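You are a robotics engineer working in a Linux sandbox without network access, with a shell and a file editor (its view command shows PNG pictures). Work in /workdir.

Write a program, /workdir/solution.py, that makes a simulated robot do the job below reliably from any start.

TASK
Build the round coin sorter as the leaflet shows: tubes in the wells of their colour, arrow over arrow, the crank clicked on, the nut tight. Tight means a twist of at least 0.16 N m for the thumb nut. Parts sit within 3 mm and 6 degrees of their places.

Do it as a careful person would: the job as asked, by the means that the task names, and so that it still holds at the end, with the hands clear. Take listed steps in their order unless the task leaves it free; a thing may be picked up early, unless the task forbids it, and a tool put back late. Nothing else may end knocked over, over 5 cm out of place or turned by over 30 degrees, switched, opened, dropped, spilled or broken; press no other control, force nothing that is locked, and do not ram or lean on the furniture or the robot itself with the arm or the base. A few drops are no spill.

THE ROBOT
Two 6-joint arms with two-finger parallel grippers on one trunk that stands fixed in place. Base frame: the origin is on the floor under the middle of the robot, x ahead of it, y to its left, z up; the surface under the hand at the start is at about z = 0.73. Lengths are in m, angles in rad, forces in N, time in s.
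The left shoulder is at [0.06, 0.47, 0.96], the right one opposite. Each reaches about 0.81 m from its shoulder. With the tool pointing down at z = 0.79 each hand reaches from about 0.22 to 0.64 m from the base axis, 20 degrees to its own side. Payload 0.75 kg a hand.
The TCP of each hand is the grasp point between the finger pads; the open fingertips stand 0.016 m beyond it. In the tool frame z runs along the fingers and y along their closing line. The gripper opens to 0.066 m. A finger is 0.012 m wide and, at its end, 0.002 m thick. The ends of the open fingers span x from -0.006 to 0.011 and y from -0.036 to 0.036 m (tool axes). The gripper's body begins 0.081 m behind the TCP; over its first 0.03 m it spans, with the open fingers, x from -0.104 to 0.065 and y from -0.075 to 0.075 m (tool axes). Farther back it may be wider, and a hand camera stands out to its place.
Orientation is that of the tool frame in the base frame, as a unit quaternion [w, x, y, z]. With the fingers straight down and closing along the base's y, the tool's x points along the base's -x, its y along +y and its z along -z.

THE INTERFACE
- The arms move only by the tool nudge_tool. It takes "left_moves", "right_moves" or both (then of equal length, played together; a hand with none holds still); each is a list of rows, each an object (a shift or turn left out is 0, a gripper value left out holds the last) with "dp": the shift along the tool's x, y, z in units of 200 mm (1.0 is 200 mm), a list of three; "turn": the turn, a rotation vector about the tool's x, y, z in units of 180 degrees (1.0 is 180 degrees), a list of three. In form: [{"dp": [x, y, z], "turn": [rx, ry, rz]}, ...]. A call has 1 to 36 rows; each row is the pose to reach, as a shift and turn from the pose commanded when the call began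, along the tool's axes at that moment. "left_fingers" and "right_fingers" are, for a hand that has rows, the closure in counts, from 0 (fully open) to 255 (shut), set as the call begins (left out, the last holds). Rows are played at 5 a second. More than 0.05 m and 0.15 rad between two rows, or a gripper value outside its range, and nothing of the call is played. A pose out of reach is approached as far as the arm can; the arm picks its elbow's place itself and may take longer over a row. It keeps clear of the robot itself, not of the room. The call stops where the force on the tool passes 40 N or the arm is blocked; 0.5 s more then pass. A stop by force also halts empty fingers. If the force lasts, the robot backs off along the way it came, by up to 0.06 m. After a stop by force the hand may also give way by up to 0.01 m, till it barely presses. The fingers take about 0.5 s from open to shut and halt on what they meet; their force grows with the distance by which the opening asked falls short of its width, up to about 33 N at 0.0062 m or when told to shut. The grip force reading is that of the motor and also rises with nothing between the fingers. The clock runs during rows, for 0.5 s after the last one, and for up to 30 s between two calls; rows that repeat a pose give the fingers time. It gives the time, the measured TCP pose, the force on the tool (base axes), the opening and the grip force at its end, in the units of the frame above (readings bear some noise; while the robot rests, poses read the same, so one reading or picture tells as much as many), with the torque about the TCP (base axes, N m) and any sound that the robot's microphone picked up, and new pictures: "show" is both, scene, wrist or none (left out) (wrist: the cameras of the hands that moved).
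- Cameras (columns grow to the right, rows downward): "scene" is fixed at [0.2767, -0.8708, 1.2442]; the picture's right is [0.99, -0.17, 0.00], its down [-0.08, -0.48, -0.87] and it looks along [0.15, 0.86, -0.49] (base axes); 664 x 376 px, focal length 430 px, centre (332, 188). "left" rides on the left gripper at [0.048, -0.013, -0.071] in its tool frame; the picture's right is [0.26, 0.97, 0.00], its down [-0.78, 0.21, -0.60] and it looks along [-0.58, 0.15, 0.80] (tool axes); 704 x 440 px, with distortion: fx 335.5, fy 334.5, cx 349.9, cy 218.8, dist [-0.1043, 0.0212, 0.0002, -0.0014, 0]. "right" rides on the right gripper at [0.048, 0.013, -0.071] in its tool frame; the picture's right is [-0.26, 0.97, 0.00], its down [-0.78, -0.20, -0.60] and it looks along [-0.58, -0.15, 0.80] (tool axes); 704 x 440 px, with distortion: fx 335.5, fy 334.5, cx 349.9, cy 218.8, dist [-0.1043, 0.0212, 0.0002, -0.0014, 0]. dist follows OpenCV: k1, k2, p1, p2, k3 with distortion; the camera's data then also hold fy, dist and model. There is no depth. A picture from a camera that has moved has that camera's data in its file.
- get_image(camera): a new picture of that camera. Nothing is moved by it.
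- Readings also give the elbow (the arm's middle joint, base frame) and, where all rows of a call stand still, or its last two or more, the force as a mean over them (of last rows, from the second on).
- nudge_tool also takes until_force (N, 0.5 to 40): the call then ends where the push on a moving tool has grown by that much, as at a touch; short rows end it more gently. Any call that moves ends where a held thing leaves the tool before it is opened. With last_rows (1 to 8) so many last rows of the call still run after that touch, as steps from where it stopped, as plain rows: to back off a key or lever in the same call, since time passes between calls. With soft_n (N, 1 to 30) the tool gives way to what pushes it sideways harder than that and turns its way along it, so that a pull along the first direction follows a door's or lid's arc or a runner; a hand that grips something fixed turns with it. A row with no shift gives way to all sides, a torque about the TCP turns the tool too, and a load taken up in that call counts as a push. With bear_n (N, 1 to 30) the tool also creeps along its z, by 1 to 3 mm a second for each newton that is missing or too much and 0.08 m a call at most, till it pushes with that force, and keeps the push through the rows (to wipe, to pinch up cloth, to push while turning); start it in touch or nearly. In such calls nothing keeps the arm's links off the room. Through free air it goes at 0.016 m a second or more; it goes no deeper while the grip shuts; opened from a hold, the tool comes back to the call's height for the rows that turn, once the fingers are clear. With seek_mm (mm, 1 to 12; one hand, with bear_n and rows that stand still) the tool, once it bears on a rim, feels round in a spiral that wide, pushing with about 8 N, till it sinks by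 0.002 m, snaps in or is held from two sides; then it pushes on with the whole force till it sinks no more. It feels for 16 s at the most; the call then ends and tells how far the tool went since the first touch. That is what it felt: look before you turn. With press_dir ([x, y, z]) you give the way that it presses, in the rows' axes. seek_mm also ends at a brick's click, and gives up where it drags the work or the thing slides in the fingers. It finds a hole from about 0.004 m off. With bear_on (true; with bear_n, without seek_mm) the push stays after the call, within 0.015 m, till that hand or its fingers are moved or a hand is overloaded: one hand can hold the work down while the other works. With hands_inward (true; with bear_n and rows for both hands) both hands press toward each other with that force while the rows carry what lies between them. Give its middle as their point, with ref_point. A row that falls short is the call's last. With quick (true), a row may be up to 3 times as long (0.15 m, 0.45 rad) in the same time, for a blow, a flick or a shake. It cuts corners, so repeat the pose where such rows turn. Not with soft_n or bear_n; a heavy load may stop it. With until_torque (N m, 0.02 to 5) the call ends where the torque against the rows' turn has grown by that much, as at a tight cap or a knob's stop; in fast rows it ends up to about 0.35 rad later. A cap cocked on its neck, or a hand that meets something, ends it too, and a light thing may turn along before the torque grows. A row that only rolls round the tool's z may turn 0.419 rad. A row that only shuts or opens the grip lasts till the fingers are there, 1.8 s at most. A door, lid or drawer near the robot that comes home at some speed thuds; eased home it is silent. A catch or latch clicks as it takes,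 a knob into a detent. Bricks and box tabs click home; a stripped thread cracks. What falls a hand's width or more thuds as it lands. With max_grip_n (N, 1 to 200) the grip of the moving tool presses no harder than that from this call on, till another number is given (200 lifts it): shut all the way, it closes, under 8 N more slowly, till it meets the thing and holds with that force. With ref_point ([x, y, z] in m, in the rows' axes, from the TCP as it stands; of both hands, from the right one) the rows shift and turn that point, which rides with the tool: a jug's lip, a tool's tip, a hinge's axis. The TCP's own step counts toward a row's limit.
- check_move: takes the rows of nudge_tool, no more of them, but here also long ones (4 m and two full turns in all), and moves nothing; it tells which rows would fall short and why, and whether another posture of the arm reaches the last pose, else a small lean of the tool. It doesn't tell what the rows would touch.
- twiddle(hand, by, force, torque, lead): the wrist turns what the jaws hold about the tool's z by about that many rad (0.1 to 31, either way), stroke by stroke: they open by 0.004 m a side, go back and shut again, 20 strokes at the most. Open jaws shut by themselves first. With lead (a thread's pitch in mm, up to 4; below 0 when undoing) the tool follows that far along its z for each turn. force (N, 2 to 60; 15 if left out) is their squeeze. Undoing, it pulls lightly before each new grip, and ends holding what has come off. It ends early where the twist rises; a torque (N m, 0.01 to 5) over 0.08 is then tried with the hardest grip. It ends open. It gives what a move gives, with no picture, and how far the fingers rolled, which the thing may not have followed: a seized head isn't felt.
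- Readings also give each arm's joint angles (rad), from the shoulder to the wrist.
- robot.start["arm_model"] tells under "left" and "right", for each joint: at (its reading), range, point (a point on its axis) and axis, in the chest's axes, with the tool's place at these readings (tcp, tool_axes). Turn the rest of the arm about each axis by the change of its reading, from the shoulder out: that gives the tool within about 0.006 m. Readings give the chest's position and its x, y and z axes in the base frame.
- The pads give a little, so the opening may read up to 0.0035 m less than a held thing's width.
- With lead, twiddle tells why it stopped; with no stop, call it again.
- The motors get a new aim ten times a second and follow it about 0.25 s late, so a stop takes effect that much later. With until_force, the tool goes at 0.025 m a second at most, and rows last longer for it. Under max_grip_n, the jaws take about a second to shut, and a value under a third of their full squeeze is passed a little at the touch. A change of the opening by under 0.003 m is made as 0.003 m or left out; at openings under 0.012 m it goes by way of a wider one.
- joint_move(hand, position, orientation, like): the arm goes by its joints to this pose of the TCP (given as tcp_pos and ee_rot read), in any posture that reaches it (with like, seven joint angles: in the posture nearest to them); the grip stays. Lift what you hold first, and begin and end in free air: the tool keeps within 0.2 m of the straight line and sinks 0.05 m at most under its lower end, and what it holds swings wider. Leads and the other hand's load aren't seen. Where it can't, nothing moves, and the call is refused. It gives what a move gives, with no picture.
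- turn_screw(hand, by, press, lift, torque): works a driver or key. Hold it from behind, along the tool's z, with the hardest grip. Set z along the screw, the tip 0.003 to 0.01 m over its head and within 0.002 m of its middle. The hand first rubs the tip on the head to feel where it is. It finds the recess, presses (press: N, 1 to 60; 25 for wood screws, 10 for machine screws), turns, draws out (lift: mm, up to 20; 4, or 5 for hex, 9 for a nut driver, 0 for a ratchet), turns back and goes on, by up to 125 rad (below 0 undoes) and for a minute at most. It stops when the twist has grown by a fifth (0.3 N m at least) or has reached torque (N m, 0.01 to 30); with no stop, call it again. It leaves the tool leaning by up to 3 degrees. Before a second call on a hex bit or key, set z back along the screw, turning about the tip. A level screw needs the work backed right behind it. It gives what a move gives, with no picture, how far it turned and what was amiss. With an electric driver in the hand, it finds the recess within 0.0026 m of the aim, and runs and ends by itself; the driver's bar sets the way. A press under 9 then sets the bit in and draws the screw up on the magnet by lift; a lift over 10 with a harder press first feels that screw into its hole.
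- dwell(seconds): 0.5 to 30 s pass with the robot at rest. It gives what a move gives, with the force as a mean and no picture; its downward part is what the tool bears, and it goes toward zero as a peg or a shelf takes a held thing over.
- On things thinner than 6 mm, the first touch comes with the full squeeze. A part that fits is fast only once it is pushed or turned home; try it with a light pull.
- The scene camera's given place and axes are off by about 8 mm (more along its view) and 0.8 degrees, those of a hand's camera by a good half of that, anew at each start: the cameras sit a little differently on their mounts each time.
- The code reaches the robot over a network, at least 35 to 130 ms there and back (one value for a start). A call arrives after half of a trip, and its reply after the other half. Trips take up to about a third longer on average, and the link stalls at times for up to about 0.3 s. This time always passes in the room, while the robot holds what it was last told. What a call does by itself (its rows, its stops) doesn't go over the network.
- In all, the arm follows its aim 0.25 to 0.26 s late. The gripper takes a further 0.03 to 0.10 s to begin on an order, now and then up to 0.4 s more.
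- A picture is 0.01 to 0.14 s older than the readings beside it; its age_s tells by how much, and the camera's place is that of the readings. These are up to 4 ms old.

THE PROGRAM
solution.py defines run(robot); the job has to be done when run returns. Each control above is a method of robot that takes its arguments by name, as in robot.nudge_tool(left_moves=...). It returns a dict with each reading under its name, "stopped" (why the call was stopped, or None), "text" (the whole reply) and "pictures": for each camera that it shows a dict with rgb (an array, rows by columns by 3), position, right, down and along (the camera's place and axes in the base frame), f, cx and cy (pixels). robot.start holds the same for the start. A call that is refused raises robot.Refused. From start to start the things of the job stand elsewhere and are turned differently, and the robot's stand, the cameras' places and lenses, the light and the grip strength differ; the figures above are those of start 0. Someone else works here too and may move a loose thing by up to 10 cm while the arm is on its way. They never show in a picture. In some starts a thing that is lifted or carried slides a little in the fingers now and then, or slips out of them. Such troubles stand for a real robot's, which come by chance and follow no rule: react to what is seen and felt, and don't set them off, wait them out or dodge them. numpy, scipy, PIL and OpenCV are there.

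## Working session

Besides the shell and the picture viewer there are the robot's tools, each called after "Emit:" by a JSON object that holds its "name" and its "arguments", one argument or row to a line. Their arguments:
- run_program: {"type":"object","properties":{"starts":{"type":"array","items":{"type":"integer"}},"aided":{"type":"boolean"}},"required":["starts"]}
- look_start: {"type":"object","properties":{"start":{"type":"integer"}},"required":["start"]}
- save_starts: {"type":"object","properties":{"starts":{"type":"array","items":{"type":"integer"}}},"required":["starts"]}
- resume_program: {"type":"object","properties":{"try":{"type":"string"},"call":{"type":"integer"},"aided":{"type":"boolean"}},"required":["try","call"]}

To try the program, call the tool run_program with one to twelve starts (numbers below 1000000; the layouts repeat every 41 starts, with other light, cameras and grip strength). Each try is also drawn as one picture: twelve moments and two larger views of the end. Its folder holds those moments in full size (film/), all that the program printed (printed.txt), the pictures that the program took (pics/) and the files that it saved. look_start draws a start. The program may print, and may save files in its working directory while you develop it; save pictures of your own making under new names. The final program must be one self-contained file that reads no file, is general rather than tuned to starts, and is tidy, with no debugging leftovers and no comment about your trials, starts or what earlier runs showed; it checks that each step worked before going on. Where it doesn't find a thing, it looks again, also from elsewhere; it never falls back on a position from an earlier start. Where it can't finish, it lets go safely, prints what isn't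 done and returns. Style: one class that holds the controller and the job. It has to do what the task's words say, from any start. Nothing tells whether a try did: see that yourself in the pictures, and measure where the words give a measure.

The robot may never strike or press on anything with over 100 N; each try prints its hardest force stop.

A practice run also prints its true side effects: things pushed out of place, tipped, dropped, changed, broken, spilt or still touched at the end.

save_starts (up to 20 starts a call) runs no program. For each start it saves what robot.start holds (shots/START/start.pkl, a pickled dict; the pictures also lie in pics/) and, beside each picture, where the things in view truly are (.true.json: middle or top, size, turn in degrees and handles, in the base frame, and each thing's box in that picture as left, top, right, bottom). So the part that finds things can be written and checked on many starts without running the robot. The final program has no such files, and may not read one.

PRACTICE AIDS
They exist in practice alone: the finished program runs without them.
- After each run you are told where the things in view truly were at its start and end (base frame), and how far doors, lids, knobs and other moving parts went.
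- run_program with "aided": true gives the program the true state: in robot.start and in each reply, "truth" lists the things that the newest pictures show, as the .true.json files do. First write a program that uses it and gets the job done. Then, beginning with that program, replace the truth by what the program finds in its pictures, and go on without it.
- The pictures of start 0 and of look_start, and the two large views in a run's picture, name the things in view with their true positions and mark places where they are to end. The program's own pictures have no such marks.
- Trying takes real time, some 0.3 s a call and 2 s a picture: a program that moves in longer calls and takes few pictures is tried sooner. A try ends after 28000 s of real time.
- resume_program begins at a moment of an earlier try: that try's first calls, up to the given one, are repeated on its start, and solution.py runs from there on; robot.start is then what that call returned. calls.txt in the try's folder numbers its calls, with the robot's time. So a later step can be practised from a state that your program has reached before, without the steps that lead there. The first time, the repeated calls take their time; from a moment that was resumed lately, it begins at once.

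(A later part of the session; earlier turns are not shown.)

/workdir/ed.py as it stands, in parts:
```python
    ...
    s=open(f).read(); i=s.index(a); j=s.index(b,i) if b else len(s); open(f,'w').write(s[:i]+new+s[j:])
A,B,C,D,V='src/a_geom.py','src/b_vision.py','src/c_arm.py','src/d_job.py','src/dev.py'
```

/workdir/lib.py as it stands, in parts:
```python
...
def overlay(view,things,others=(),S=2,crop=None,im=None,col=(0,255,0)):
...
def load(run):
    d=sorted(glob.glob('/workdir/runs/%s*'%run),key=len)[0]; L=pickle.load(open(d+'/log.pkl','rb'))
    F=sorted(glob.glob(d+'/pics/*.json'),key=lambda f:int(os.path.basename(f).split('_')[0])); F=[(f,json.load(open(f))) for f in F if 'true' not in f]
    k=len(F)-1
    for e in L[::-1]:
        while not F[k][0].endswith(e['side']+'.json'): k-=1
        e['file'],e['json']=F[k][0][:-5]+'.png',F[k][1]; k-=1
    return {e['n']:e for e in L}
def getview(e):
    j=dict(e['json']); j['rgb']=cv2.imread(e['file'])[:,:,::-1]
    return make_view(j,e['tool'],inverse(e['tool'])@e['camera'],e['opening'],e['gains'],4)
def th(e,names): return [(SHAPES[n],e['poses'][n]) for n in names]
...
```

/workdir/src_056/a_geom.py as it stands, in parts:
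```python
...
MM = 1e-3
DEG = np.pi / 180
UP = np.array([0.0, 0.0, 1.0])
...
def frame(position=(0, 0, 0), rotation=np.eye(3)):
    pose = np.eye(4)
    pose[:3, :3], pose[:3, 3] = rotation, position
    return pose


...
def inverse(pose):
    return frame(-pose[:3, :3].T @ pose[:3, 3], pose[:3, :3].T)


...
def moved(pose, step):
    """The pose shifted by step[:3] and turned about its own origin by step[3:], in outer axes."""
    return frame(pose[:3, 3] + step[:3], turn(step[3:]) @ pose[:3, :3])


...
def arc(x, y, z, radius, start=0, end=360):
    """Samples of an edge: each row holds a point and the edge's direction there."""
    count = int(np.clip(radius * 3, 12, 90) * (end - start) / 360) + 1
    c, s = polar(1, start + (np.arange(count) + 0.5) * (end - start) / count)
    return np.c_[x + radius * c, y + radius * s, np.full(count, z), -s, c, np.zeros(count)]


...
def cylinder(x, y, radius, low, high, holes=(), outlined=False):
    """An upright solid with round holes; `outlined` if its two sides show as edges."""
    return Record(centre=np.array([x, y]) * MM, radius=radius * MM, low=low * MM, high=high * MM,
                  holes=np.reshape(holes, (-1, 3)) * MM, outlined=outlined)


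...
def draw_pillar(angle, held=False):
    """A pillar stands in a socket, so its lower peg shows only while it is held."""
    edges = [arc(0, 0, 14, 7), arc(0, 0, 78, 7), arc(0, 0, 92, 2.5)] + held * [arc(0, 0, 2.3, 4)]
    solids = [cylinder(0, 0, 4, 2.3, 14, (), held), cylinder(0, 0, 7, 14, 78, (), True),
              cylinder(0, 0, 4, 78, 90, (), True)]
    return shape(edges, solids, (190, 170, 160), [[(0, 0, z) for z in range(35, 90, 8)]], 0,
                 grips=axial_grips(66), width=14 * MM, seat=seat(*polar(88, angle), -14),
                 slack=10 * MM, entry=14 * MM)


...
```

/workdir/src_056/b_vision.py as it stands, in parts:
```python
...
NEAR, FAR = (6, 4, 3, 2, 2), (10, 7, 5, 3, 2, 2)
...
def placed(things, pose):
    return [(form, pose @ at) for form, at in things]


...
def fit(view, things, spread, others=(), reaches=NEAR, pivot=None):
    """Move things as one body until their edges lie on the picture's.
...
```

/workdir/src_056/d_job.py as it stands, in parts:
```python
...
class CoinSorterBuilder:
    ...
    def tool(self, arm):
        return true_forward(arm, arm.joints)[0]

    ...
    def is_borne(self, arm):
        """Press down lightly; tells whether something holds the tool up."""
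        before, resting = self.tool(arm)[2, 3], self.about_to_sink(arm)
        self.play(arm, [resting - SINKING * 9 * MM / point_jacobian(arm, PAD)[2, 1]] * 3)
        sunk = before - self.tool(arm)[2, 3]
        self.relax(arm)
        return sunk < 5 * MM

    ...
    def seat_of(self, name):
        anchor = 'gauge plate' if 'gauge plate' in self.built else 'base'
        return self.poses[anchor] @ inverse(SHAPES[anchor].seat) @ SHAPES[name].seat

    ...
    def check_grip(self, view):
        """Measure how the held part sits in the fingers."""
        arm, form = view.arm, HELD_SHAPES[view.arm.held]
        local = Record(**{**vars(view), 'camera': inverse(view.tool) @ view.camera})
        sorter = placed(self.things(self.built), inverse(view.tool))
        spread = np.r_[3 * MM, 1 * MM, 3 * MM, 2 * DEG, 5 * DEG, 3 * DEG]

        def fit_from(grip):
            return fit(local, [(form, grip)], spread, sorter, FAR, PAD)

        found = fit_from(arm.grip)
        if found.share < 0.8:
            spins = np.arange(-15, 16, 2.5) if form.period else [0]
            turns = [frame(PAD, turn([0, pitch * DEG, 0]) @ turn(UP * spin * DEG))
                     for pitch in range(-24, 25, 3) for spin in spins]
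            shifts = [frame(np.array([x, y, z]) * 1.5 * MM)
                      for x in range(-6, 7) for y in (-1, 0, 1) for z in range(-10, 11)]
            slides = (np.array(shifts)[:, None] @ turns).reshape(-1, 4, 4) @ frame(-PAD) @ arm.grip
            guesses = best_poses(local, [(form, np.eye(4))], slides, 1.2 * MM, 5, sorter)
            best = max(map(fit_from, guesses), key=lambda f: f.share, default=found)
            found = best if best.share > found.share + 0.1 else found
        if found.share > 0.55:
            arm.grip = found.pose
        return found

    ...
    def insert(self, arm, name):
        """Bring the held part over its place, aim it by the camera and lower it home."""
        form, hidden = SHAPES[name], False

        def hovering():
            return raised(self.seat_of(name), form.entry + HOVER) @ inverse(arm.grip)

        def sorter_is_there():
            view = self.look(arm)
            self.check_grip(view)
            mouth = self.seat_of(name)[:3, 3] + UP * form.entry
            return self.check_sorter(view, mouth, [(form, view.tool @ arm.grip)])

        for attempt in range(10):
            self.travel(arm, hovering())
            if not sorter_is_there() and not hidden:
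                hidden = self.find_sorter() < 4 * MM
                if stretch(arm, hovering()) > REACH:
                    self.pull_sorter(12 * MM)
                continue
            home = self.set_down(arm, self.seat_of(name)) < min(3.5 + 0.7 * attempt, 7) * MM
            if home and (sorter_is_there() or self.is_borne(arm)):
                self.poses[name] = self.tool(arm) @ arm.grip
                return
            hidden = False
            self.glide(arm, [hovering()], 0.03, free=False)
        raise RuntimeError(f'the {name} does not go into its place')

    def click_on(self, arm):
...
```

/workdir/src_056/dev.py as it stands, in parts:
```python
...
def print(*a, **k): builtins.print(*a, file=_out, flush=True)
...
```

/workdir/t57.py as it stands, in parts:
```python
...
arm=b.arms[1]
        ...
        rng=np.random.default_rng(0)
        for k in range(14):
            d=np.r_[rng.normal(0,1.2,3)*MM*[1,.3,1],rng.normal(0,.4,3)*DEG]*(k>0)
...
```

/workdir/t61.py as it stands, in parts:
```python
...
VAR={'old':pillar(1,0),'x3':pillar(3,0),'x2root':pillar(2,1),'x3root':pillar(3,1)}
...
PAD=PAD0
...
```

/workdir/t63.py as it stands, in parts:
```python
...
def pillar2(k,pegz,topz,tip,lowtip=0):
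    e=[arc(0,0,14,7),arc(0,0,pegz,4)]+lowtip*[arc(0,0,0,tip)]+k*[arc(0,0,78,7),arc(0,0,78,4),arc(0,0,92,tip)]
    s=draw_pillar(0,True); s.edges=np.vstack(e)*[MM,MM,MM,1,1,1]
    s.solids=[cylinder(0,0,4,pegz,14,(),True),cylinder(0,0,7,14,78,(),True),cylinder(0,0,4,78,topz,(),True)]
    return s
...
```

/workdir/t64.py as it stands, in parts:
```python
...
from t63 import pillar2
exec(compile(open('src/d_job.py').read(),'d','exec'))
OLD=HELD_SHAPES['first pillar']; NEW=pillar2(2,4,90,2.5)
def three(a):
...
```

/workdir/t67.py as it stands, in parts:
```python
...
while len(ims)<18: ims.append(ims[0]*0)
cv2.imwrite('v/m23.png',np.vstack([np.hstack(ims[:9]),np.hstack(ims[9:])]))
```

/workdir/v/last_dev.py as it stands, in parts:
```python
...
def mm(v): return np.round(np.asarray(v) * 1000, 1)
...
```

```bash
cd /workdir && python3 - <<'E'
def sub(f,a,b):
    s=open(f).read(); assert s.count(a)==1,(a,s.count(a)); open(f,'w').write(s.replace(a,b))
sub('src/a_geom.py','''    """A pillar stands in a socket, so its lower peg shows only while it is held."""
    edges = [arc(0, 0, 14, 7), arc(0, 0, 78, 7), arc(0, 0, 92, 2.5)] + held * [arc(0, 0, 2.3, 4)]
    solids = [cylinder(0, 0, 4, 2.3, 14, (), held), cylinder(0, 0, 7, 14, 78, (), True),
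''','''    """Held, a pillar shows its lower peg; and its head counts double: it alone shows a slide."""
    edges = [arc(0, 0, 14, 7), arc(0, 0, 78, 7), arc(0, 0, 92, 2.5)]
    if held:
        edges += [*edges[1:], arc(0, 0, 78, 4), arc(0, 0, 78, 4), arc(0, 0, 4, 4)]
    solids = [cylinder(0, 0, 4, 4 if held else 2.3, 14, (), held), cylinder(0, 0, 7, 14, 78, (), True),
''')
sub('src/a_geom.py','cylinder(0, 0, 4, 4 if held else 2.3, 14, (), held)','cylinder(0, 0, 4, 4, 14, (), held)')
sub('src/d_job.py','''slides, 1.2 * MM, 5, sorter)
            best = max(map(fit_from, guesses), key=lambda f: f.share, default=found)
''','''slides, 1.2 * MM, 10, sorter)
            guesses += [arm.grip @ frame(UP * z * MM) for z in range(-15, 16, 3)]
            best = max(map(fit_from, guesses), key=lambda f: f.share)
''')
E
cat > t70.py <<'E'
import sys
from t61 import *
def build(d):
    g={}; exec(''.join(open(f'{d}/{f}.py').read() for f in('a_geom','b_vision','c_arm','d_job')),g); return g
G={'old':build('src_056'),'new':build('src')}
def three(a):
    i,e=a; v=getview(e); arm=Record(held=e['held'],grip=e['after']); v.arm=arm; out={}; res={}
    for k,g in G.items():
        b=g['CoinSorterBuilder'].__new__(g['CoinSorterBuilder']); b.poses=e['poses']; b.built=e['built']
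        arm.grip=e['grip']; t=time.process_time(); f=b.check_grip(v); t=time.process_time()-t
        out[k,'asrun']=(np.linalg.norm(arm.grip[:3,3]-e['after'][:3,3])*1000,f.share,t)
        out[k,'lack']=((v.tool@arm.grip-b.seat_of(e['held']))[2,3]*1000,(v.tool@e['grip']-b.seat_of(e['held']))[2,3]*1000,0)
        rng=np.random.default_rng(i)
        for kind,sc in (('small',[1.5,.4,2,.4,.8,.4]),('slip',[2,.3,4,.4,6,.4])):
            d=rng.normal(0,sc)*np.r_[[MM]*3,[DEG]*3]; arm.grip=moved(frame(PAD),d)@frame(-PAD)@e['after']
            f=b.check_grip(v); out[k,kind]=(np.linalg.norm(arm.grip[:3,3]-e['after'][:3,3])*1000,f.share,0)
    return out
if __name__=='__main__':
  for key,step in zip(sys.argv[1::2],map(int,sys.argv[2::2])):
    D=[e for e in data if key in e['held']][::step]; t=time.time()
    with mp.Pool(2) as p: R=p.map(three,list(enumerate(D)),2)
    pickle.dump((D,R),open('r70_%s.pkl'%key,'wb')); print(key,len(D),'%.0f s'%(time.time()-t),flush=True)
    for k in R[0]:
        a=np.array([r[k] for r in R])
        if k[1]=='lack': m=a[:,1]<8; print(' ',k,m.sum(),np.percentile(a[m,0],[0,5,50,95,99,100]),'before',np.percentile(a[m,1],[50,95,100])); continue
        print(' ',k,'>1',(a[:,0]>1).sum(),'>2',(a[:,0]>2).sum(),'>4',(a[:,0]>4).sum(),'>8',(a[:,0]>8).sum(),'cpu max %.1f'%a[:,2].max(),flush=True)
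E
OMP_NUM_THREADS=1 OPENBLAS_NUM_THREADS=1 nohup python3 t70.py ring 1 crank 3 plate 3 tube 5 wheel 3 collar 1 nut 1 pillar 1 > t70.out 2>&1 &
sleep 570; cat t70.out
```

```text
ring 159 368 s
  ('old', 'asrun') >1 0 >2 0 >4 0 >8 0 cpu max 1.8
  ('old', 'lack') 77 [-2.58 -1.7   0.62  1.78  4.92  5.12] before [0.54 1.66 3.34]
  ('old', 'small') >1 15 >2 6 >4 1 >8 0 cpu max 0.0
  ('old', 'slip') >1 17 >2 8 >4 4 >8 1 cpu max 0.0
  ('new', 'asrun') >1 1 >2 0 >4 0 >8 0 cpu max 2.5
  ('new', 'lack') 77 [-2.56 -1.7   0.62  1.78  4.92  5.12] before [0.54 1.66 3.34]
  ('new', 'small') >1 16 >2 7 >4 1 >8 0 cpu max 0.0
  ('new', 'slip') >1 18 >2 8 >4 1 >8 0 cpu max 0.0
```

```bash
cd /workdir && sleep 575; cat t70.out | tail -n +10
```

```text
crank 46 219 s
  ('old', 'asrun') >1 0 >2 0 >4 0 >8 0 cpu max 1.5
  ('old', 'lack') 21 [0.43 0.47 0.81 1.2  1.26 1.27] before [0.84 1.31 1.35]
  ('old', 'small') >1 3 >2 2 >4 0 >8 0 cpu max 0.0
  ('old', 'slip') >1 2 >2 1 >4 1 >8 1 cpu max 0.0
  ('new', 'asrun') >1 0 >2 0 >4 0 >8 0 cpu max 2.0
  ('new', 'lack') 21 [0.43 0.47 0.81 1.2  1.26 1.27] before [0.84 1.31 1.35]
  ('new', 'small') >1 2 >2 1 >4 0 >8 0 cpu max 0.0
  ('new', 'slip') >1 2 >2 1 >4 1 >8 1 cpu max 0.0
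plate 55 150 s
  ('old', 'asrun') >1 2 >2 1 >4 0 >8 0 cpu max 1.8
  ('old', 'lack') 25 [-0.19 -0.14  0.8   2.09  2.17  2.19] before [0.72 1.98 2.09]
  ('old', 'small') >1 2 >2 1 >4 0 >8 0 cpu max 0.0
  ('old', 'slip') >1 2 >2 1 >4 0 >8 0 cpu max 0.0
  ('new', 'asrun') >1 2 >2 1 >4 0 >8 0 cpu max 2.8
  ('new', 'lack') 25 [-0.19 -0.14  0.8   2.09  2.17  2.19] before [0.72 1.98 2.09]
  ('new', 'small') >1 2 >2 1 >4 0 >8 0 cpu max 0.0
  ('new', 'slip') >1 2 >2 1 >4 0 >8 0 cpu max 0.0
tube 268 94 s
  ('old', 'asrun') >1 0 >2 0 >4 0 >8 0 cpu max 0.2
  ('old', 'lack') 133 [-0.57 -0.09  0.55  1.15  1.45  1.5 ] before [0.5  1.09 1.36]
  ('old', 'small') >1 4 >2 3 >4 0 >8 0 cpu max 0.0
  ('old', 'slip') >1 4 >2 4 >4 3 >8 2 cpu max 0.0
  ('new', 'asrun') >1 0 >2 0 >4 0 >8 0 cpu max 0.4
  ('new', 'lack') 133 [-0.57 -0.09  0.55  1.15  1.45  1.5 ] before [0.5  1.09 1.36]
  ('new', 'small') >1 4 >2 3 >4 0 >8 0 cpu max 0.0
  ('new', 'slip') >1 3 >2 3 >4 2 >8 2 cpu max 0.0
wheel 52 46 s
  ('old', 'asrun') >1 0 >2 0 >4 0 >8 0 cpu max 1.3
  ('old', 'lack') 26 [-0.26 -0.22  0.39  1.21  1.25  1.25] before [0.32 1.21 1.25]
  ('old', 'small') >1 0 >2 0 >4 0 >8 0 cpu max 0.0
  ('old', 'slip') >1 0 >2 0 >4 0 >8 0 cpu max 0.0
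  ('new', 'asrun') >1 0 >2 0 >4 0 >8 0 cpu max 2.0
  ('new', 'lack') 26 [-0.26 -0.22  0.39  1.21  1.25  1.25] before [0.32 1.21 1.25]
  ('new', 'small') >1 0 >2 0 >4 0 >8 0 cpu max 0.0
  ('new', 'slip') >1 0 >2 0 >4 0 >8 0 cpu max 0.0
collar 134 48 s
  ('old', 'asrun') >1 0 >2 0 >4 0 >8 0 cpu max 0.0
  ('old', 'lack') 67 [-1.32 -0.9  -0.13  1.02  1.26  1.43] before [0.05 1.02 1.64]
  ('old', 'small') >1 6 >2 6 >4 3 >8 1 cpu max 0.0
  ('old', 'slip') >1 13 >2 13 >4 11 >8 6 cpu max 0.0
  ('new', 'asrun') >1 0 >2 0 >4 0 >8 0 cpu max 0.0
  ('new', 'lack') 67 [-1.32 -0.9  -0.13  1.02  1.26  1.43] before [0.05 1.02 1.64]
  ('new', 'small') >1 0 >2 0 >4 0 >8 0 cpu max 0.0
  ('new', 'slip') >1 4 >2 4 >4 4 >8 3 cpu max 0.0
nut 140 98 s
  ('old', 'asrun') >1 0 >2 0 >4 0 >8 0 cpu max 0.9
  ('old', 'lack') 69 [-0.65 -0.21  0.22  1.08  1.2   1.29] before [0.19 1.09 1.25]
  ('old', 'small') >1 0 >2 0 >4 0 >8 0 cpu max 0.0
  ('old', 'slip') >1 1 >2 1 >4 1 >8 1 cpu max 0.0
  ('new', 'asrun') >1 0 >2 0 >4 0 >8 0 cpu max 1.3
  ('new', 'lack') 69 [-0.65 -0.21  0.22  1.08  1.2   1.29] before [0.19 1.09 1.25]
  ('new', 'small') >1 0 >2 0 >4 0 >8 0 cpu max 0.0
  ('new', 'slip') >1 0 >2 0 >4 0 >8 0 cpu max 0.0
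```

```bash
cd /workdir && sleep 560; cat t70.out | tail -n +28
```

```text
tube 268 94 s
  ('old', 'asrun') >1 0 >2 0 >4 0 >8 0 cpu max 0.2
  ('old', 'lack') 133 [-0.57 -0.09  0.55  1.15  1.45  1.5 ] before [0.5  1.09 1.36]
  ('old', 'small') >1 4 >2 3 >4 0 >8 0 cpu max 0.0
  ('old', 'slip') >1 4 >2 4 >4 3 >8 2 cpu max 0.0
  ('new', 'asrun') >1 0 >2 0 >4 0 >8 0 cpu max 0.4
  ('new', 'lack') 133 [-0.57 -0.09  0.55  1.15  1.45  1.5 ] before [0.5  1.09 1.36]
  ('new', 'small') >1 4 >2 3 >4 0 >8 0 cpu max 0.0
  ('new', 'slip') >1 3 >2 3 >4 2 >8 2 cpu max 0.0
wheel 52 46 s
  ('old', 'asrun') >1 0 >2 0 >4 0 >8 0 cpu max 1.3
  ('old', 'lack') 26 [-0.26 -0.22  0.39  1.21  1.25  1.25] before [0.32 1.21 1.25]
  ('old', 'small') >1 0 >2 0 >4 0 >8 0 cpu max 0.0
  ('old', 'slip') >1 0 >2 0 >4 0 >8 0 cpu max 0.0
  ('new', 'asrun') >1 0 >2 0 >4 0 >8 0 cpu max 2.0
  ('new', 'lack') 26 [-0.26 -0.22  0.39  1.21  1.25  1.25] before [0.32 1.21 1.25]
  ('new', 'small') >1 0 >2 0 >4 0 >8 0 cpu max 0.0
  ('new', 'slip') >1 0 >2 0 >4 0 >8 0 cpu max 0.0
collar 134 48 s
  ('old', 'asrun') >1 0 >2 0 >4 0 >8 0 cpu max 0.0
  ('old', 'lack') 67 [-1.32 -0.9  -0.13  1.02  1.26  1.43] before [0.05 1.02 1.64]
  ('old', 'small') >1 6 >2 6 >4 3 >8 1 cpu max 0.0
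  ('old', 'slip') >1 13 >2 13 >4 11 >8 6 cpu max 0.0
  ('new', 'asrun') >1 0 >2 0 >4 0 >8 0 cpu max 0.0
  ('new', 'lack') 67 [-1.32 -0.9  -0.13  1.02  1.26  1.43] before [0.05 1.02 1.64]
  ('new', 'small') >1 0 >2 0 >4 0 >8 0 cpu max 0.0
  ('new', 'slip') >1 4 >2 4 >4 4 >8 3 cpu max 0.0
nut 140 98 s
  ('old', 'asrun') >1 0 >2 0 >4 0 >8 0 cpu max 0.9
  ('old', 'lack') 69 [-0.65 -0.21  0.22  1.08  1.2   1.29] before [0.19 1.09 1.25]
  ('old', 'small') >1 0 >2 0 >4 0 >8 0 cpu max 0.0
  ('old', 'slip') >1 1 >2 1 >4 1 >8 1 cpu max 0.0
  ('new', 'asrun') >1 0 >2 0 >4 0 >8 0 cpu max 1.3
  ('new', 'lack') 69 [-0.65 -0.21  0.22  1.08  1.2   1.29] before [0.19 1.09 1.25]
  ('new', 'small') >1 0 >2 0 >4 0 >8 0 cpu max 0.0
  ('new', 'slip') >1 0 >2 0 >4 0 >8 0 cpu max 0.0
pillar 666 346 s
  ('old', 'asrun') >1 2 >2 1 >4 1 >8 1 cpu max 0.2
  ('old', 'lack') 327 [-6.21 -1.47  0.08  1.23  1.88  3.54] before [0.27 1.26 3.05]
  ('old', 'small') >1 54 >2 37 >4 14 >8 5 cpu max 0.0
  ('old', 'slip') >1 105 >2 80 >4 54 >8 32 cpu max 0.0
  ('new', 'asrun') >1 45 >2 20 >4 5 >8 2 cpu max 0.5
  ('new', 'lack') 327 [-5.7  -1.57 -0.02  1.17  1.49 12.2 ] before [0.27 1.26 3.05]
  ('new', 'small') >1 51 >2 20 >4 6 >8 2 cpu max 0.0
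  ('new', 'slip') >1 63 >2 28 >4 12 >8 6 cpu max 0.0
```

```bash
cd /workdir && cat > t71.py <<'E'
from t70 import *
D,R=pickle.load(open('r70_pillar.pkl','rb'))
idx=sorted(range(len(D)),key=lambda i:-R[i]['new','asrun'][0])[:9]
top,bot=[],[]
for i in idx:
    e=D[i]; v=getview(e); arm=Record(held=e['held'],grip=e['grip']); v.arm=arm; g=G['new']
    b=g['CoinSorterBuilder'].__new__(g['CoinSorterBuilder']); b.poses=e['poses']; b.built=e['built']; f=b.check_grip(v)
    local=Record(**{**vars(v),'camera':inverse(v.tool)@v.camera})
    print(i,e['run'],e['n'],e['held'],'guess',mm(e['grip'][:3,3]),'old',mm(e['after'][:3,3]),'new',mm(arm.grip[:3,3]),'%.2f'%f.share,np.round(R[i]['new','lack'],1))
    for row,p in((top,e['after']),(bot,arm.grip)):
        im=overlay(local,[(g['HELD_SHAPES'][e['held']],p)],S=3); im=im[70*3:290*3,320*3:400*3].copy(); cv2.putText(im,str(i),(5,20),0,.7,(0,0,255),2); row.append(im)
cv2.imwrite('v/m23.png',np.vstack([np.hstack(top),np.hstack(bot)]))
E
python3 t71.py; sed -i 's/range(14)/range(40)/' t57.py; python3 t57.py | grep -E '^3[89]8' | sed 's/.*grip/grip/' | awk '{print}' | sed 's/pitch.*//' | tr -d '[]' | awk '{printf "%.0f ", $4}'
```

```text
110 runs/032_start51 330 third pillar guess [ 3.   0.1 83.2] old [ 8.2  1.7 83.4] new [13.2 -0.5 72.6] 0.91 [12.2  1.4  0. ]
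109 runs/032_start51 317 third pillar guess [ 5.   0.6 73.5] old [ 3.   0.1 83.2] new [ 6.5 -1.2 74.1] 0.85 [29.4 30.1  0. ]
461 runs/045_start139 315 third pillar guess [ 2.5 -1.1 73.1] old [ 6.3 -0.3 72.6] new [ 7.2 -0.3 77.7] 0.94 [-1.6  3.1  0. ]
457 runs/045_start139 269 first pillar guess [ 2.  -0.7 76.5] old [-7.2  5.  83.3] new [-3.   2.7 82.8] 0.78 [-5.7  0.5  0. ]
403 runs/045_start127 344 third pillar guess [ 6.8  0.3 70.8] old [ 2.9  0.2 70.6] new [ 7.7  0.2 70.8] 0.76 [-0.6 -0.5  0. ]
408 runs/045_start128 277 first pillar guess [26.8  0.5 66.5] old [27.  -2.6 66.3] new [25.7  0.7 66.9] 0.73 [0.3 0.2 0. ]
467 runs/045_start98 320 first pillar guess [ 1.7  0.  75.2] old [ 3.2 -2.4 76.5] new [ 0.3 -1.3 75.2] 0.55 [1.2 1.2 0. ]
460 runs/045_start139 306 third pillar guess [ 0.9  0.3 75.6] old [ 2.5 -1.1 73.1] new [ 1.7 -0.6 76.3] 0.96 [26.  26.7  0. ]
43 runs/031_start43 348 second pillar guess [ 2.4 -0.6 76.2] old [ 4.4  0.3 75.9] new [ 6.3 -0.4 78.3] 0.85 [-1.2  0.9  0. ]
74 74 74 74 74 74 74 74 74 74 74 74 74 74 74 74 74 74 74 74 74 74 74 74 74 74 74 74 74 74 74 74 74 74 74 74 74 74 74 74 74 74 74 74 74 74 74 74 74 74 74 74 74 74 74 74 74 74 74 74 74 74 74 74 74 74 74 74 74 74 74 74 74 74 74 74 74 74 74 74 
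```

View /workdir/v/m23.png

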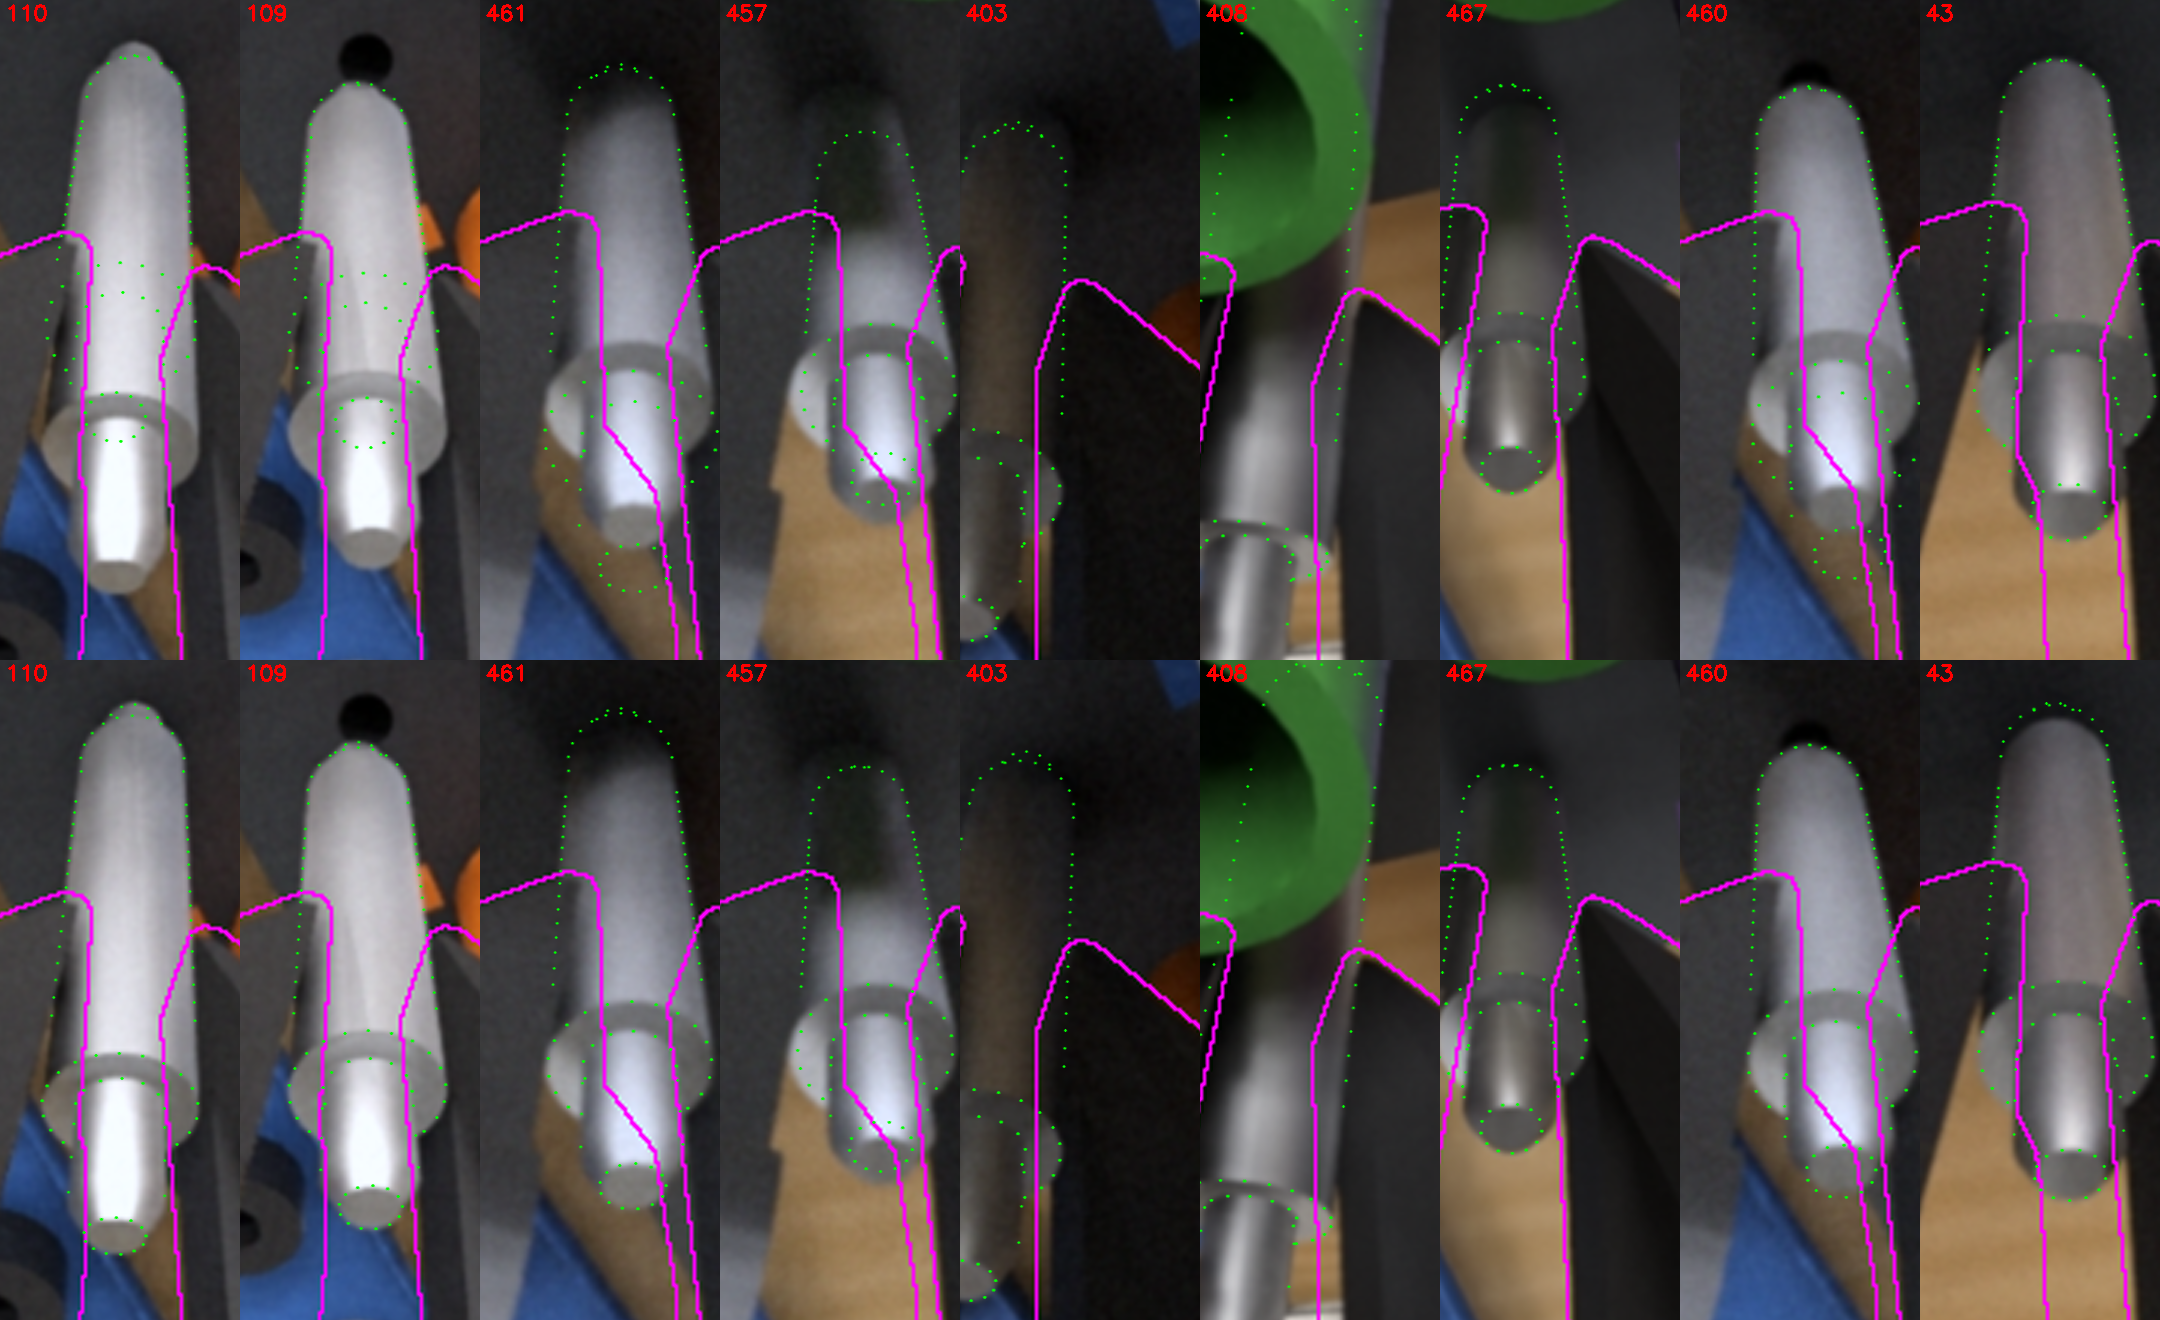

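```bash
cd /workdir && sed -i "s/^idx=.*/idx=sorted([i for i in range(len(D)) if R[i]['new','lack'][1]>12],key=lambda i:-R[i]['new','asrun'][0]); print(len(idx),np.percentile([R[i]['new','asrun'][0] for i in idx],[50,90,95,98])); idx=idx[2:11]/; s/im\[70\*3:290\*3,320\*3:400\*3\]/im[50*3:270*3,320*3:400*3]/" t71.py && python3 t71.py && python3 - <<'E'
def sub(f,a,b):
    s=open(f).read(); assert s.count(a)==1,(a,s.count(a)); open(f,'w').write(s.replace(a,b))
sub('src/d_job.py','''            if home and (sorter_is_there() or self.is_borne(arm)):
                self.poses[name] = self.tool(arm) @ arm.grip
                return
''','''            if home and (sorter_is_there() or self.is_borne(arm)):
                # That look measured the grip anew: the part may stand on the rim after all.
                pose = self.tool(arm) @ arm.grip
                if pose[2, 3] - self.seat_of(name)[2, 3] < 7 * MM:
                    self.poses[name] = pose
                    return
''')
E
diff -r src_056 src
```

```text
339 [0.3  0.72 1.01 1.65]
557 runs/046_start166 293 second pillar guess [ 1.4  0.1 76.6] old [ 1.4 -0.6 77.1] new [ 1.1 -0.3 79.3] 0.81 [25.4 28.1  0. ]
6 runs/030_start14 339 fourth pillar guess [ 3.9 -0.2 72.6] old [ 4.2 -0.6 74.4] new [ 5.1 -0.6 72.5] 0.64 [29. 29.  0.]
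563 runs/046_start166 360 fourth pillar guess [ 0.9  0.4 76.4] old [ 1.1 -0.4 78.3] new [ 0.9 -0.2 80.2] 0.72 [24.7 28.5  0. ]
559 runs/046_start166 313 third pillar guess [ 1.3 -0.6 75.7] old [ 1.2 -0.7 77.1] new [ 1.1 -0.6 79. ] 0.78 [23.  26.3  0. ]
202 runs/033_start82 282 first pillar guess [23.   0.4 71.7] old [24.9  0.8 72.4] new [23.1  1.2 72.8] 0.72 [24.3 25.4  0. ]
462 runs/045_start139 327 fourth pillar guess [ 0.3  0.4 74.3] old [ 1.6 -0.5 74.1] new [ 1.6 -0.4 75.7] 0.92 [26.8 28.1  0. ]
42 runs/031_start43 336 second pillar guess [ 2.3 -0.5 76.2] old [ 2.4 -0.6 76.2] new [ 2.3 -0.4 77.8] 0.77 [23.9 25.4  0. ]
184 runs/033_start42 366 fourth pillar guess [ 1.5  0.1 75.6] old [ 1.5  0.5 76.5] new [ 1.6  0.6 78. ] 0.83 [25.5 27.9  0. ]
207 runs/033_start82 342 third pillar guess [-0.4  0.1 74.1] old [ 0.5  0.3 74.8] new [ 0.3  0.4 76.3] 0.81 [25.6 27.8  0. ]
diff -r src_056/a_geom.py src/a_geom.py
172,174c172,176
<     """A pillar stands in a socket, so its lower peg shows only while it is held."""
<     edges = [arc(0, 0, 14, 7), arc(0, 0, 78, 7), arc(0, 0, 92, 2.5)] + held * [arc(0, 0, 2.3, 4)]
<     solids = [cylinder(0, 0, 4, 2.3, 14, (), held), cylinder(0, 0, 7, 14, 78, (), True),
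---
>     """Held, a pillar shows its lower peg; and its head counts double: it alone shows a slide."""
>     edges = [arc(0, 0, 14, 7), arc(0, 0, 78, 7), arc(0, 0, 92, 2.5)]
>     if held:
>         edges += [*edges[1:], arc(0, 0, 78, 4), arc(0, 0, 78, 4), arc(0, 0, 4, 4)]
>     solids = [cylinder(0, 0, 4, 4, 14, (), held), cylinder(0, 0, 7, 14, 78, (), True),
diff -r src_056/d_job.py src/d_job.py
654,655c654,656
<             guesses = best_poses(local, [(form, np.eye(4))], slides, 1.2 * MM, 5, sorter)
<             best = max(map(fit_from, guesses), key=lambda f: f.share, default=found)
---
>             guesses = best_poses(local, [(form, np.eye(4))], slides, 1.2 * MM, 10, sorter)
>             guesses += [arm.grip @ frame(UP * z * MM) for z in range(-15, 16, 3)]
>             best = max(map(fit_from, guesses), key=lambda f: f.share)
727,728c728,732
<                 self.poses[name] = self.tool(arm) @ arm.grip
<                 return
---
>                 # That look measured the grip anew: the part may stand on the rim after all.
>                 pose = self.tool(arm) @ arm.grip
>                 if pose[2, 3] - self.seat_of(name)[2, 3] < 7 * MM:
>                     self.poses[name] = pose
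>                     return
```

View /workdir/v/m23.png

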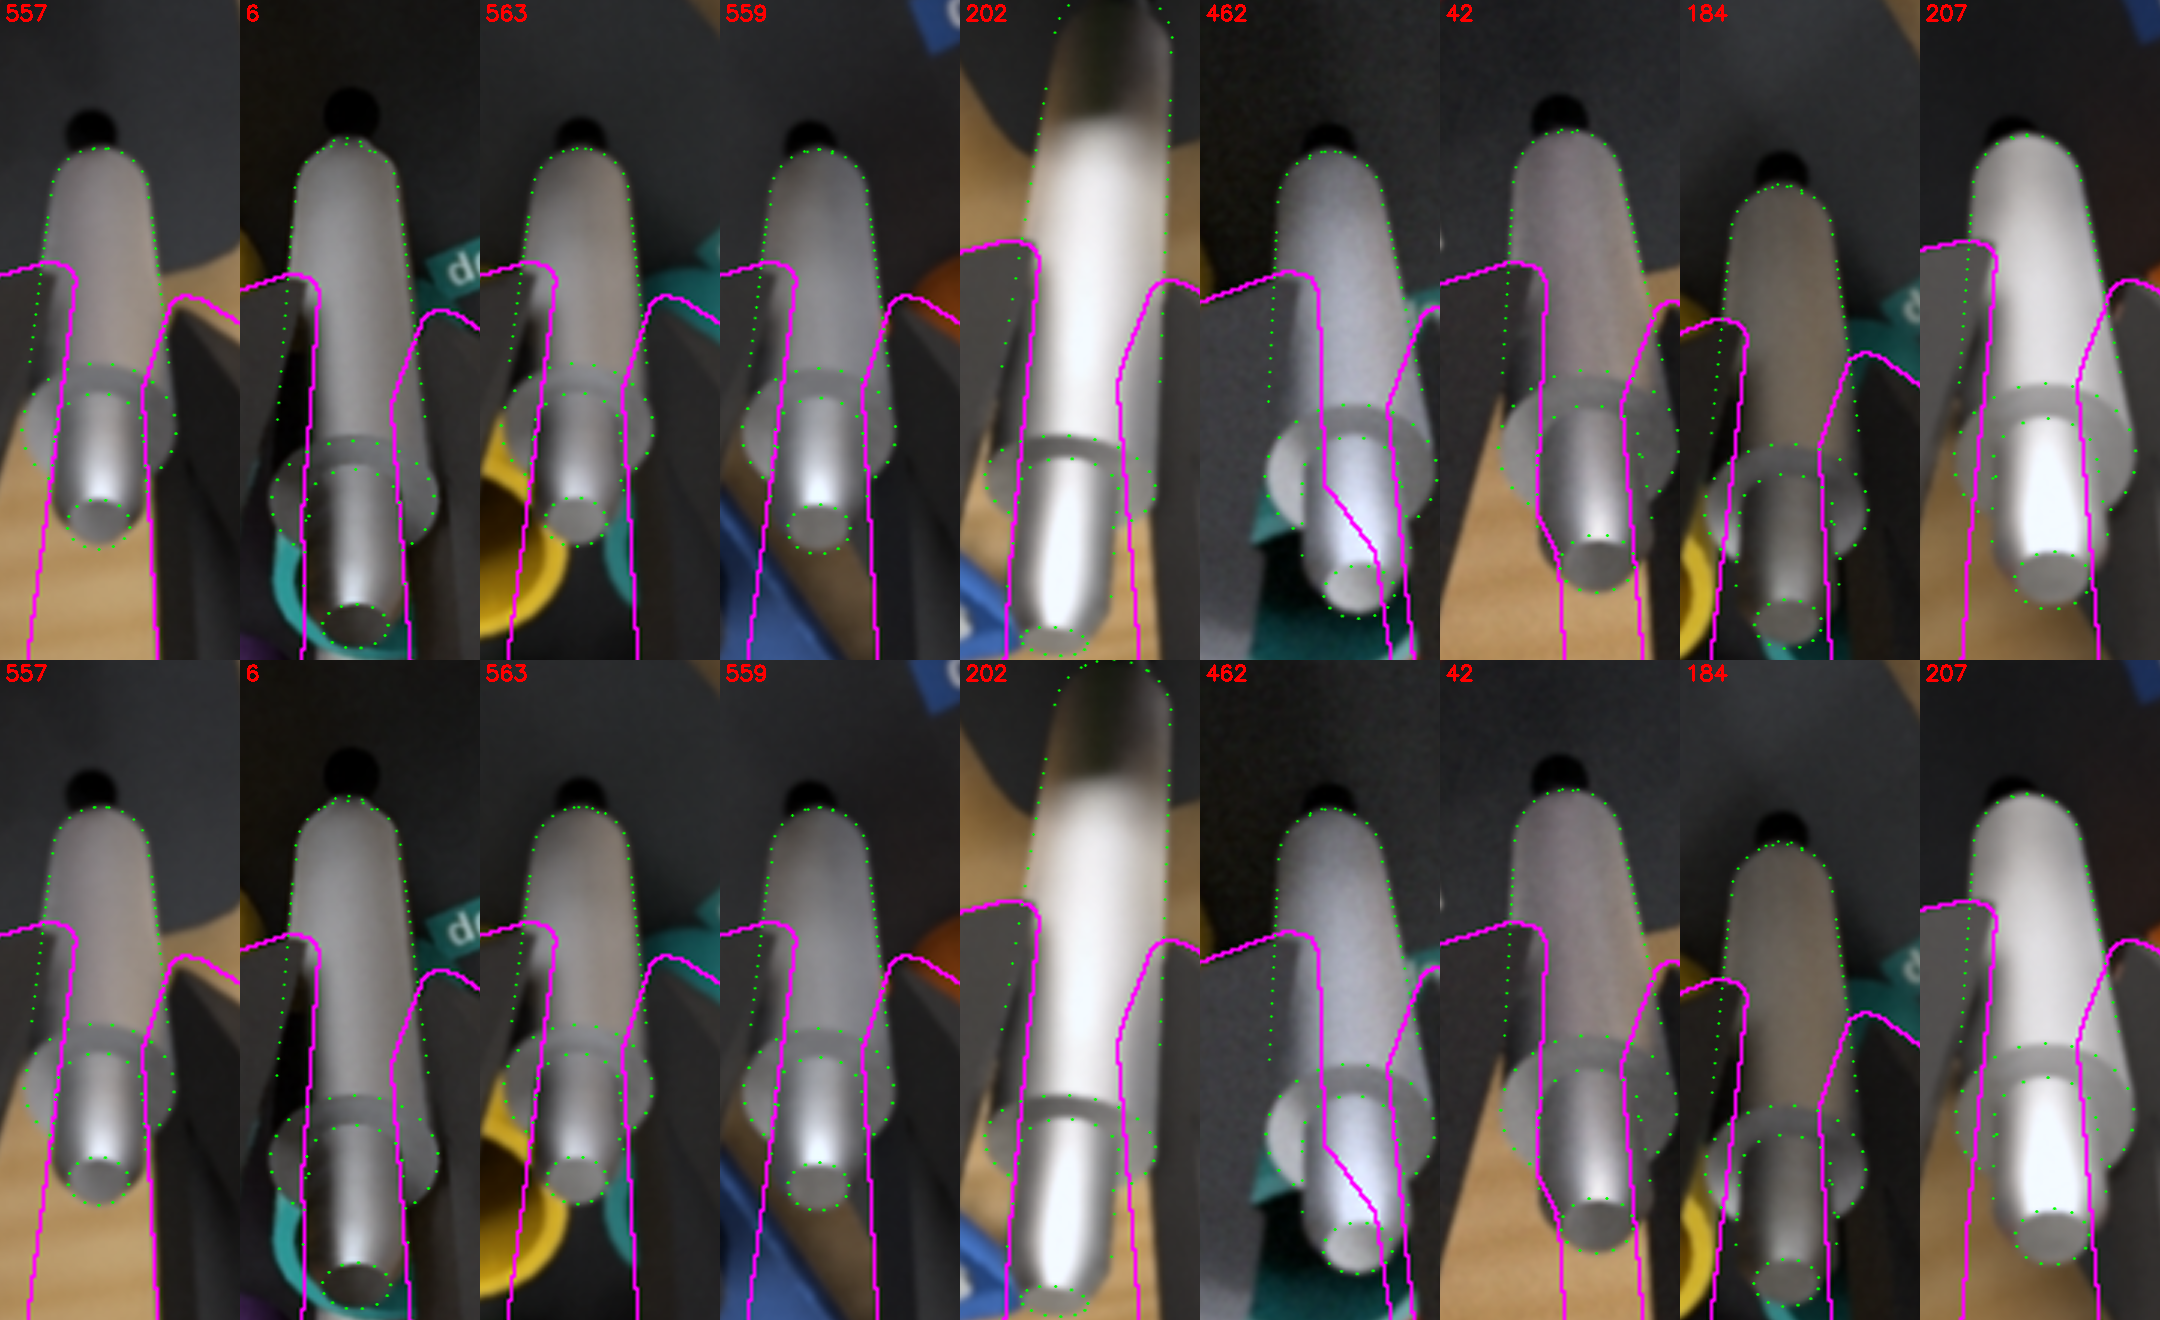

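```bash
cd /workdir && cat > t72.py <<'E'
from t61 import *
from t63 import pillar2
D,R=pickle.load(open('r70_pillar.pkl','rb'))
D=[e for e,r in zip(D,R) if r['new','lack'][1]>12]
V={'old':VAR['old'],**{t:pillar2(2,4,90,t) for t in(2.5,2.45,2.4,2.35,2.3)}}
def two(e):
    v=getview(e); local=Record(**{**vars(v),'camera':inverse(v.tool)@v.camera}); sorter=placed(th(e,e['built']),inverse(v.tool))
    return {k:(lambda f:(f.share,*mm(f.pose[:3,3]-e['grip'][:3,3])))(fit(local,[(form,e['after'])],spread,sorter,FAR,PAD)) for k,form in V.items()}
if __name__=='__main__':
    with mp.Pool(2) as p: R=p.map(two,D,8)
    for k in V:
        a=np.array([r[k] for r in R]); print(k,'share',np.percentile(a[:,0],[5,50]),'dz',np.percentile(a[:,3],[2,10,50,90,98]),'dx',np.percentile(a[:,1],[2,10,50,90,98]))
E
OMP_NUM_THREADS=1 python3 t72.py
```

```text
old share [0.74 0.85] dz [-1.3  -0.4   0.6   1.62  7.65] dx [-1.4  -1.   -0.1   0.8   2.72]
2.5 share [0.71 0.82] dz [-0.92 -0.1   0.9   2.02  7.92] dx [-1.2  -0.7   0.1   1.    3.15]
2.45 share [0.72 0.82] dz [-0.92 -0.2   0.7   1.8   7.7 ] dx [-1.12 -0.7   0.1   1.    3.15]
2.4 share [0.71 0.83] dz [-0.92 -0.3   0.6   1.72  7.52] dx [-1.15 -0.8   0.1   1.    3.15]
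2.35 share [0.71 0.83] dz [-1.   -0.4   0.5   1.6   7.42] dx [-1.12 -0.8   0.1   1.    3.15]
2.3 share [0.71 0.82] dz [-1.1  -0.42  0.5   1.52  7.22] dx [-1.12 -0.8   0.1   0.92  3.15]
```

```bash
cd /workdir && python3 - <<'E'
def sub(f,a,b):
    s=open(f).read(); assert s.count(a)==1,(a,s.count(a)); open(f,'w').write(s.replace(a,b))
sub('src/a_geom.py','arc(0, 0, 92, 2.5)]','arc(0, 0, 92, 2.4)]')
sub('src/a_geom.py','"""Held, a pillar shows its lower peg; and its head counts double: it alone shows a slide."""','"""A held pillar shows its lower peg, and its head counts double: only that shows a slide."""')
E
python3 t57.py | grep -E '^3[89]8' | sed 's/.*grip/grip/; s/pitch.*//' | tr -d '[]' | awk '{printf "%.0f ", $4}'; echo
cat src/a_geom.py src/b_vision.py src/c_arm.py src/d_job.py > solution.py && cp solution.py final_058.py && cp -r src src_058 && python3 -c "import solution" && awk 'length>100' solution.py | wc -l && python3 -m pyflakes solution.py; diff final_056.py solution.py
```

```text
73 73 73 73 73 73 73 73 73 73 73 73 73 73 73 73 73 73 73 73 73 73 73 73 73 73 73 73 73 73 73 73 73 73 73 73 73 73 73 73 73 73 73 73 73 73 73 73 73 73 73 73 73 73 73 73 73 73 74 73 73 73 73 73 73 73 73 73 73 73 73 73 73 73 73 73 73 74 73 73 
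0
172,174c172,176
<     """A pillar stands in a socket, so its lower peg shows only while it is held."""
<     edges = [arc(0, 0, 14, 7), arc(0, 0, 78, 7), arc(0, 0, 92, 2.5)] + held * [arc(0, 0, 2.3, 4)]
<     solids = [cylinder(0, 0, 4, 2.3, 14, (), held), cylinder(0, 0, 7, 14, 78, (), True),
---
>     """A held pillar shows its lower peg, and its head counts double: only that shows a slide."""
>     edges = [arc(0, 0, 14, 7), arc(0, 0, 78, 7), arc(0, 0, 92, 2.4)]
>     if held:
>         edges += [*edges[1:], arc(0, 0, 78, 4), arc(0, 0, 78, 4), arc(0, 0, 4, 4)]
>     solids = [cylinder(0, 0, 4, 4, 14, (), held), cylinder(0, 0, 7, 14, 78, (), True),
1338,1339c1340,1342
<             guesses = best_poses(local, [(form, np.eye(4))], slides, 1.2 * MM, 5, sorter)
<             best = max(map(fit_from, guesses), key=lambda f: f.share, default=found)
---
>             guesses = best_poses(local, [(form, np.eye(4))], slides, 1.2 * MM, 10, sorter)
>             guesses += [arm.grip @ frame(UP * z * MM) for z in range(-15, 16, 3)]
>             best = max(map(fit_from, guesses), key=lambda f: f.share)
1411,1412c1414,1418
<                 self.poses[name] = self.tool(arm) @ arm.grip
<                 return
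---
>                 # That look measured the grip anew: the part may stand on the rim after all.
>                 pose = self.tool(arm) @ arm.grip
>                 if pose[2, 3] - self.seat_of(name)[2, 3] < 7 * MM:
>                     self.poses[name] = pose
>                     return
python3.13: No module named pyflakes
```

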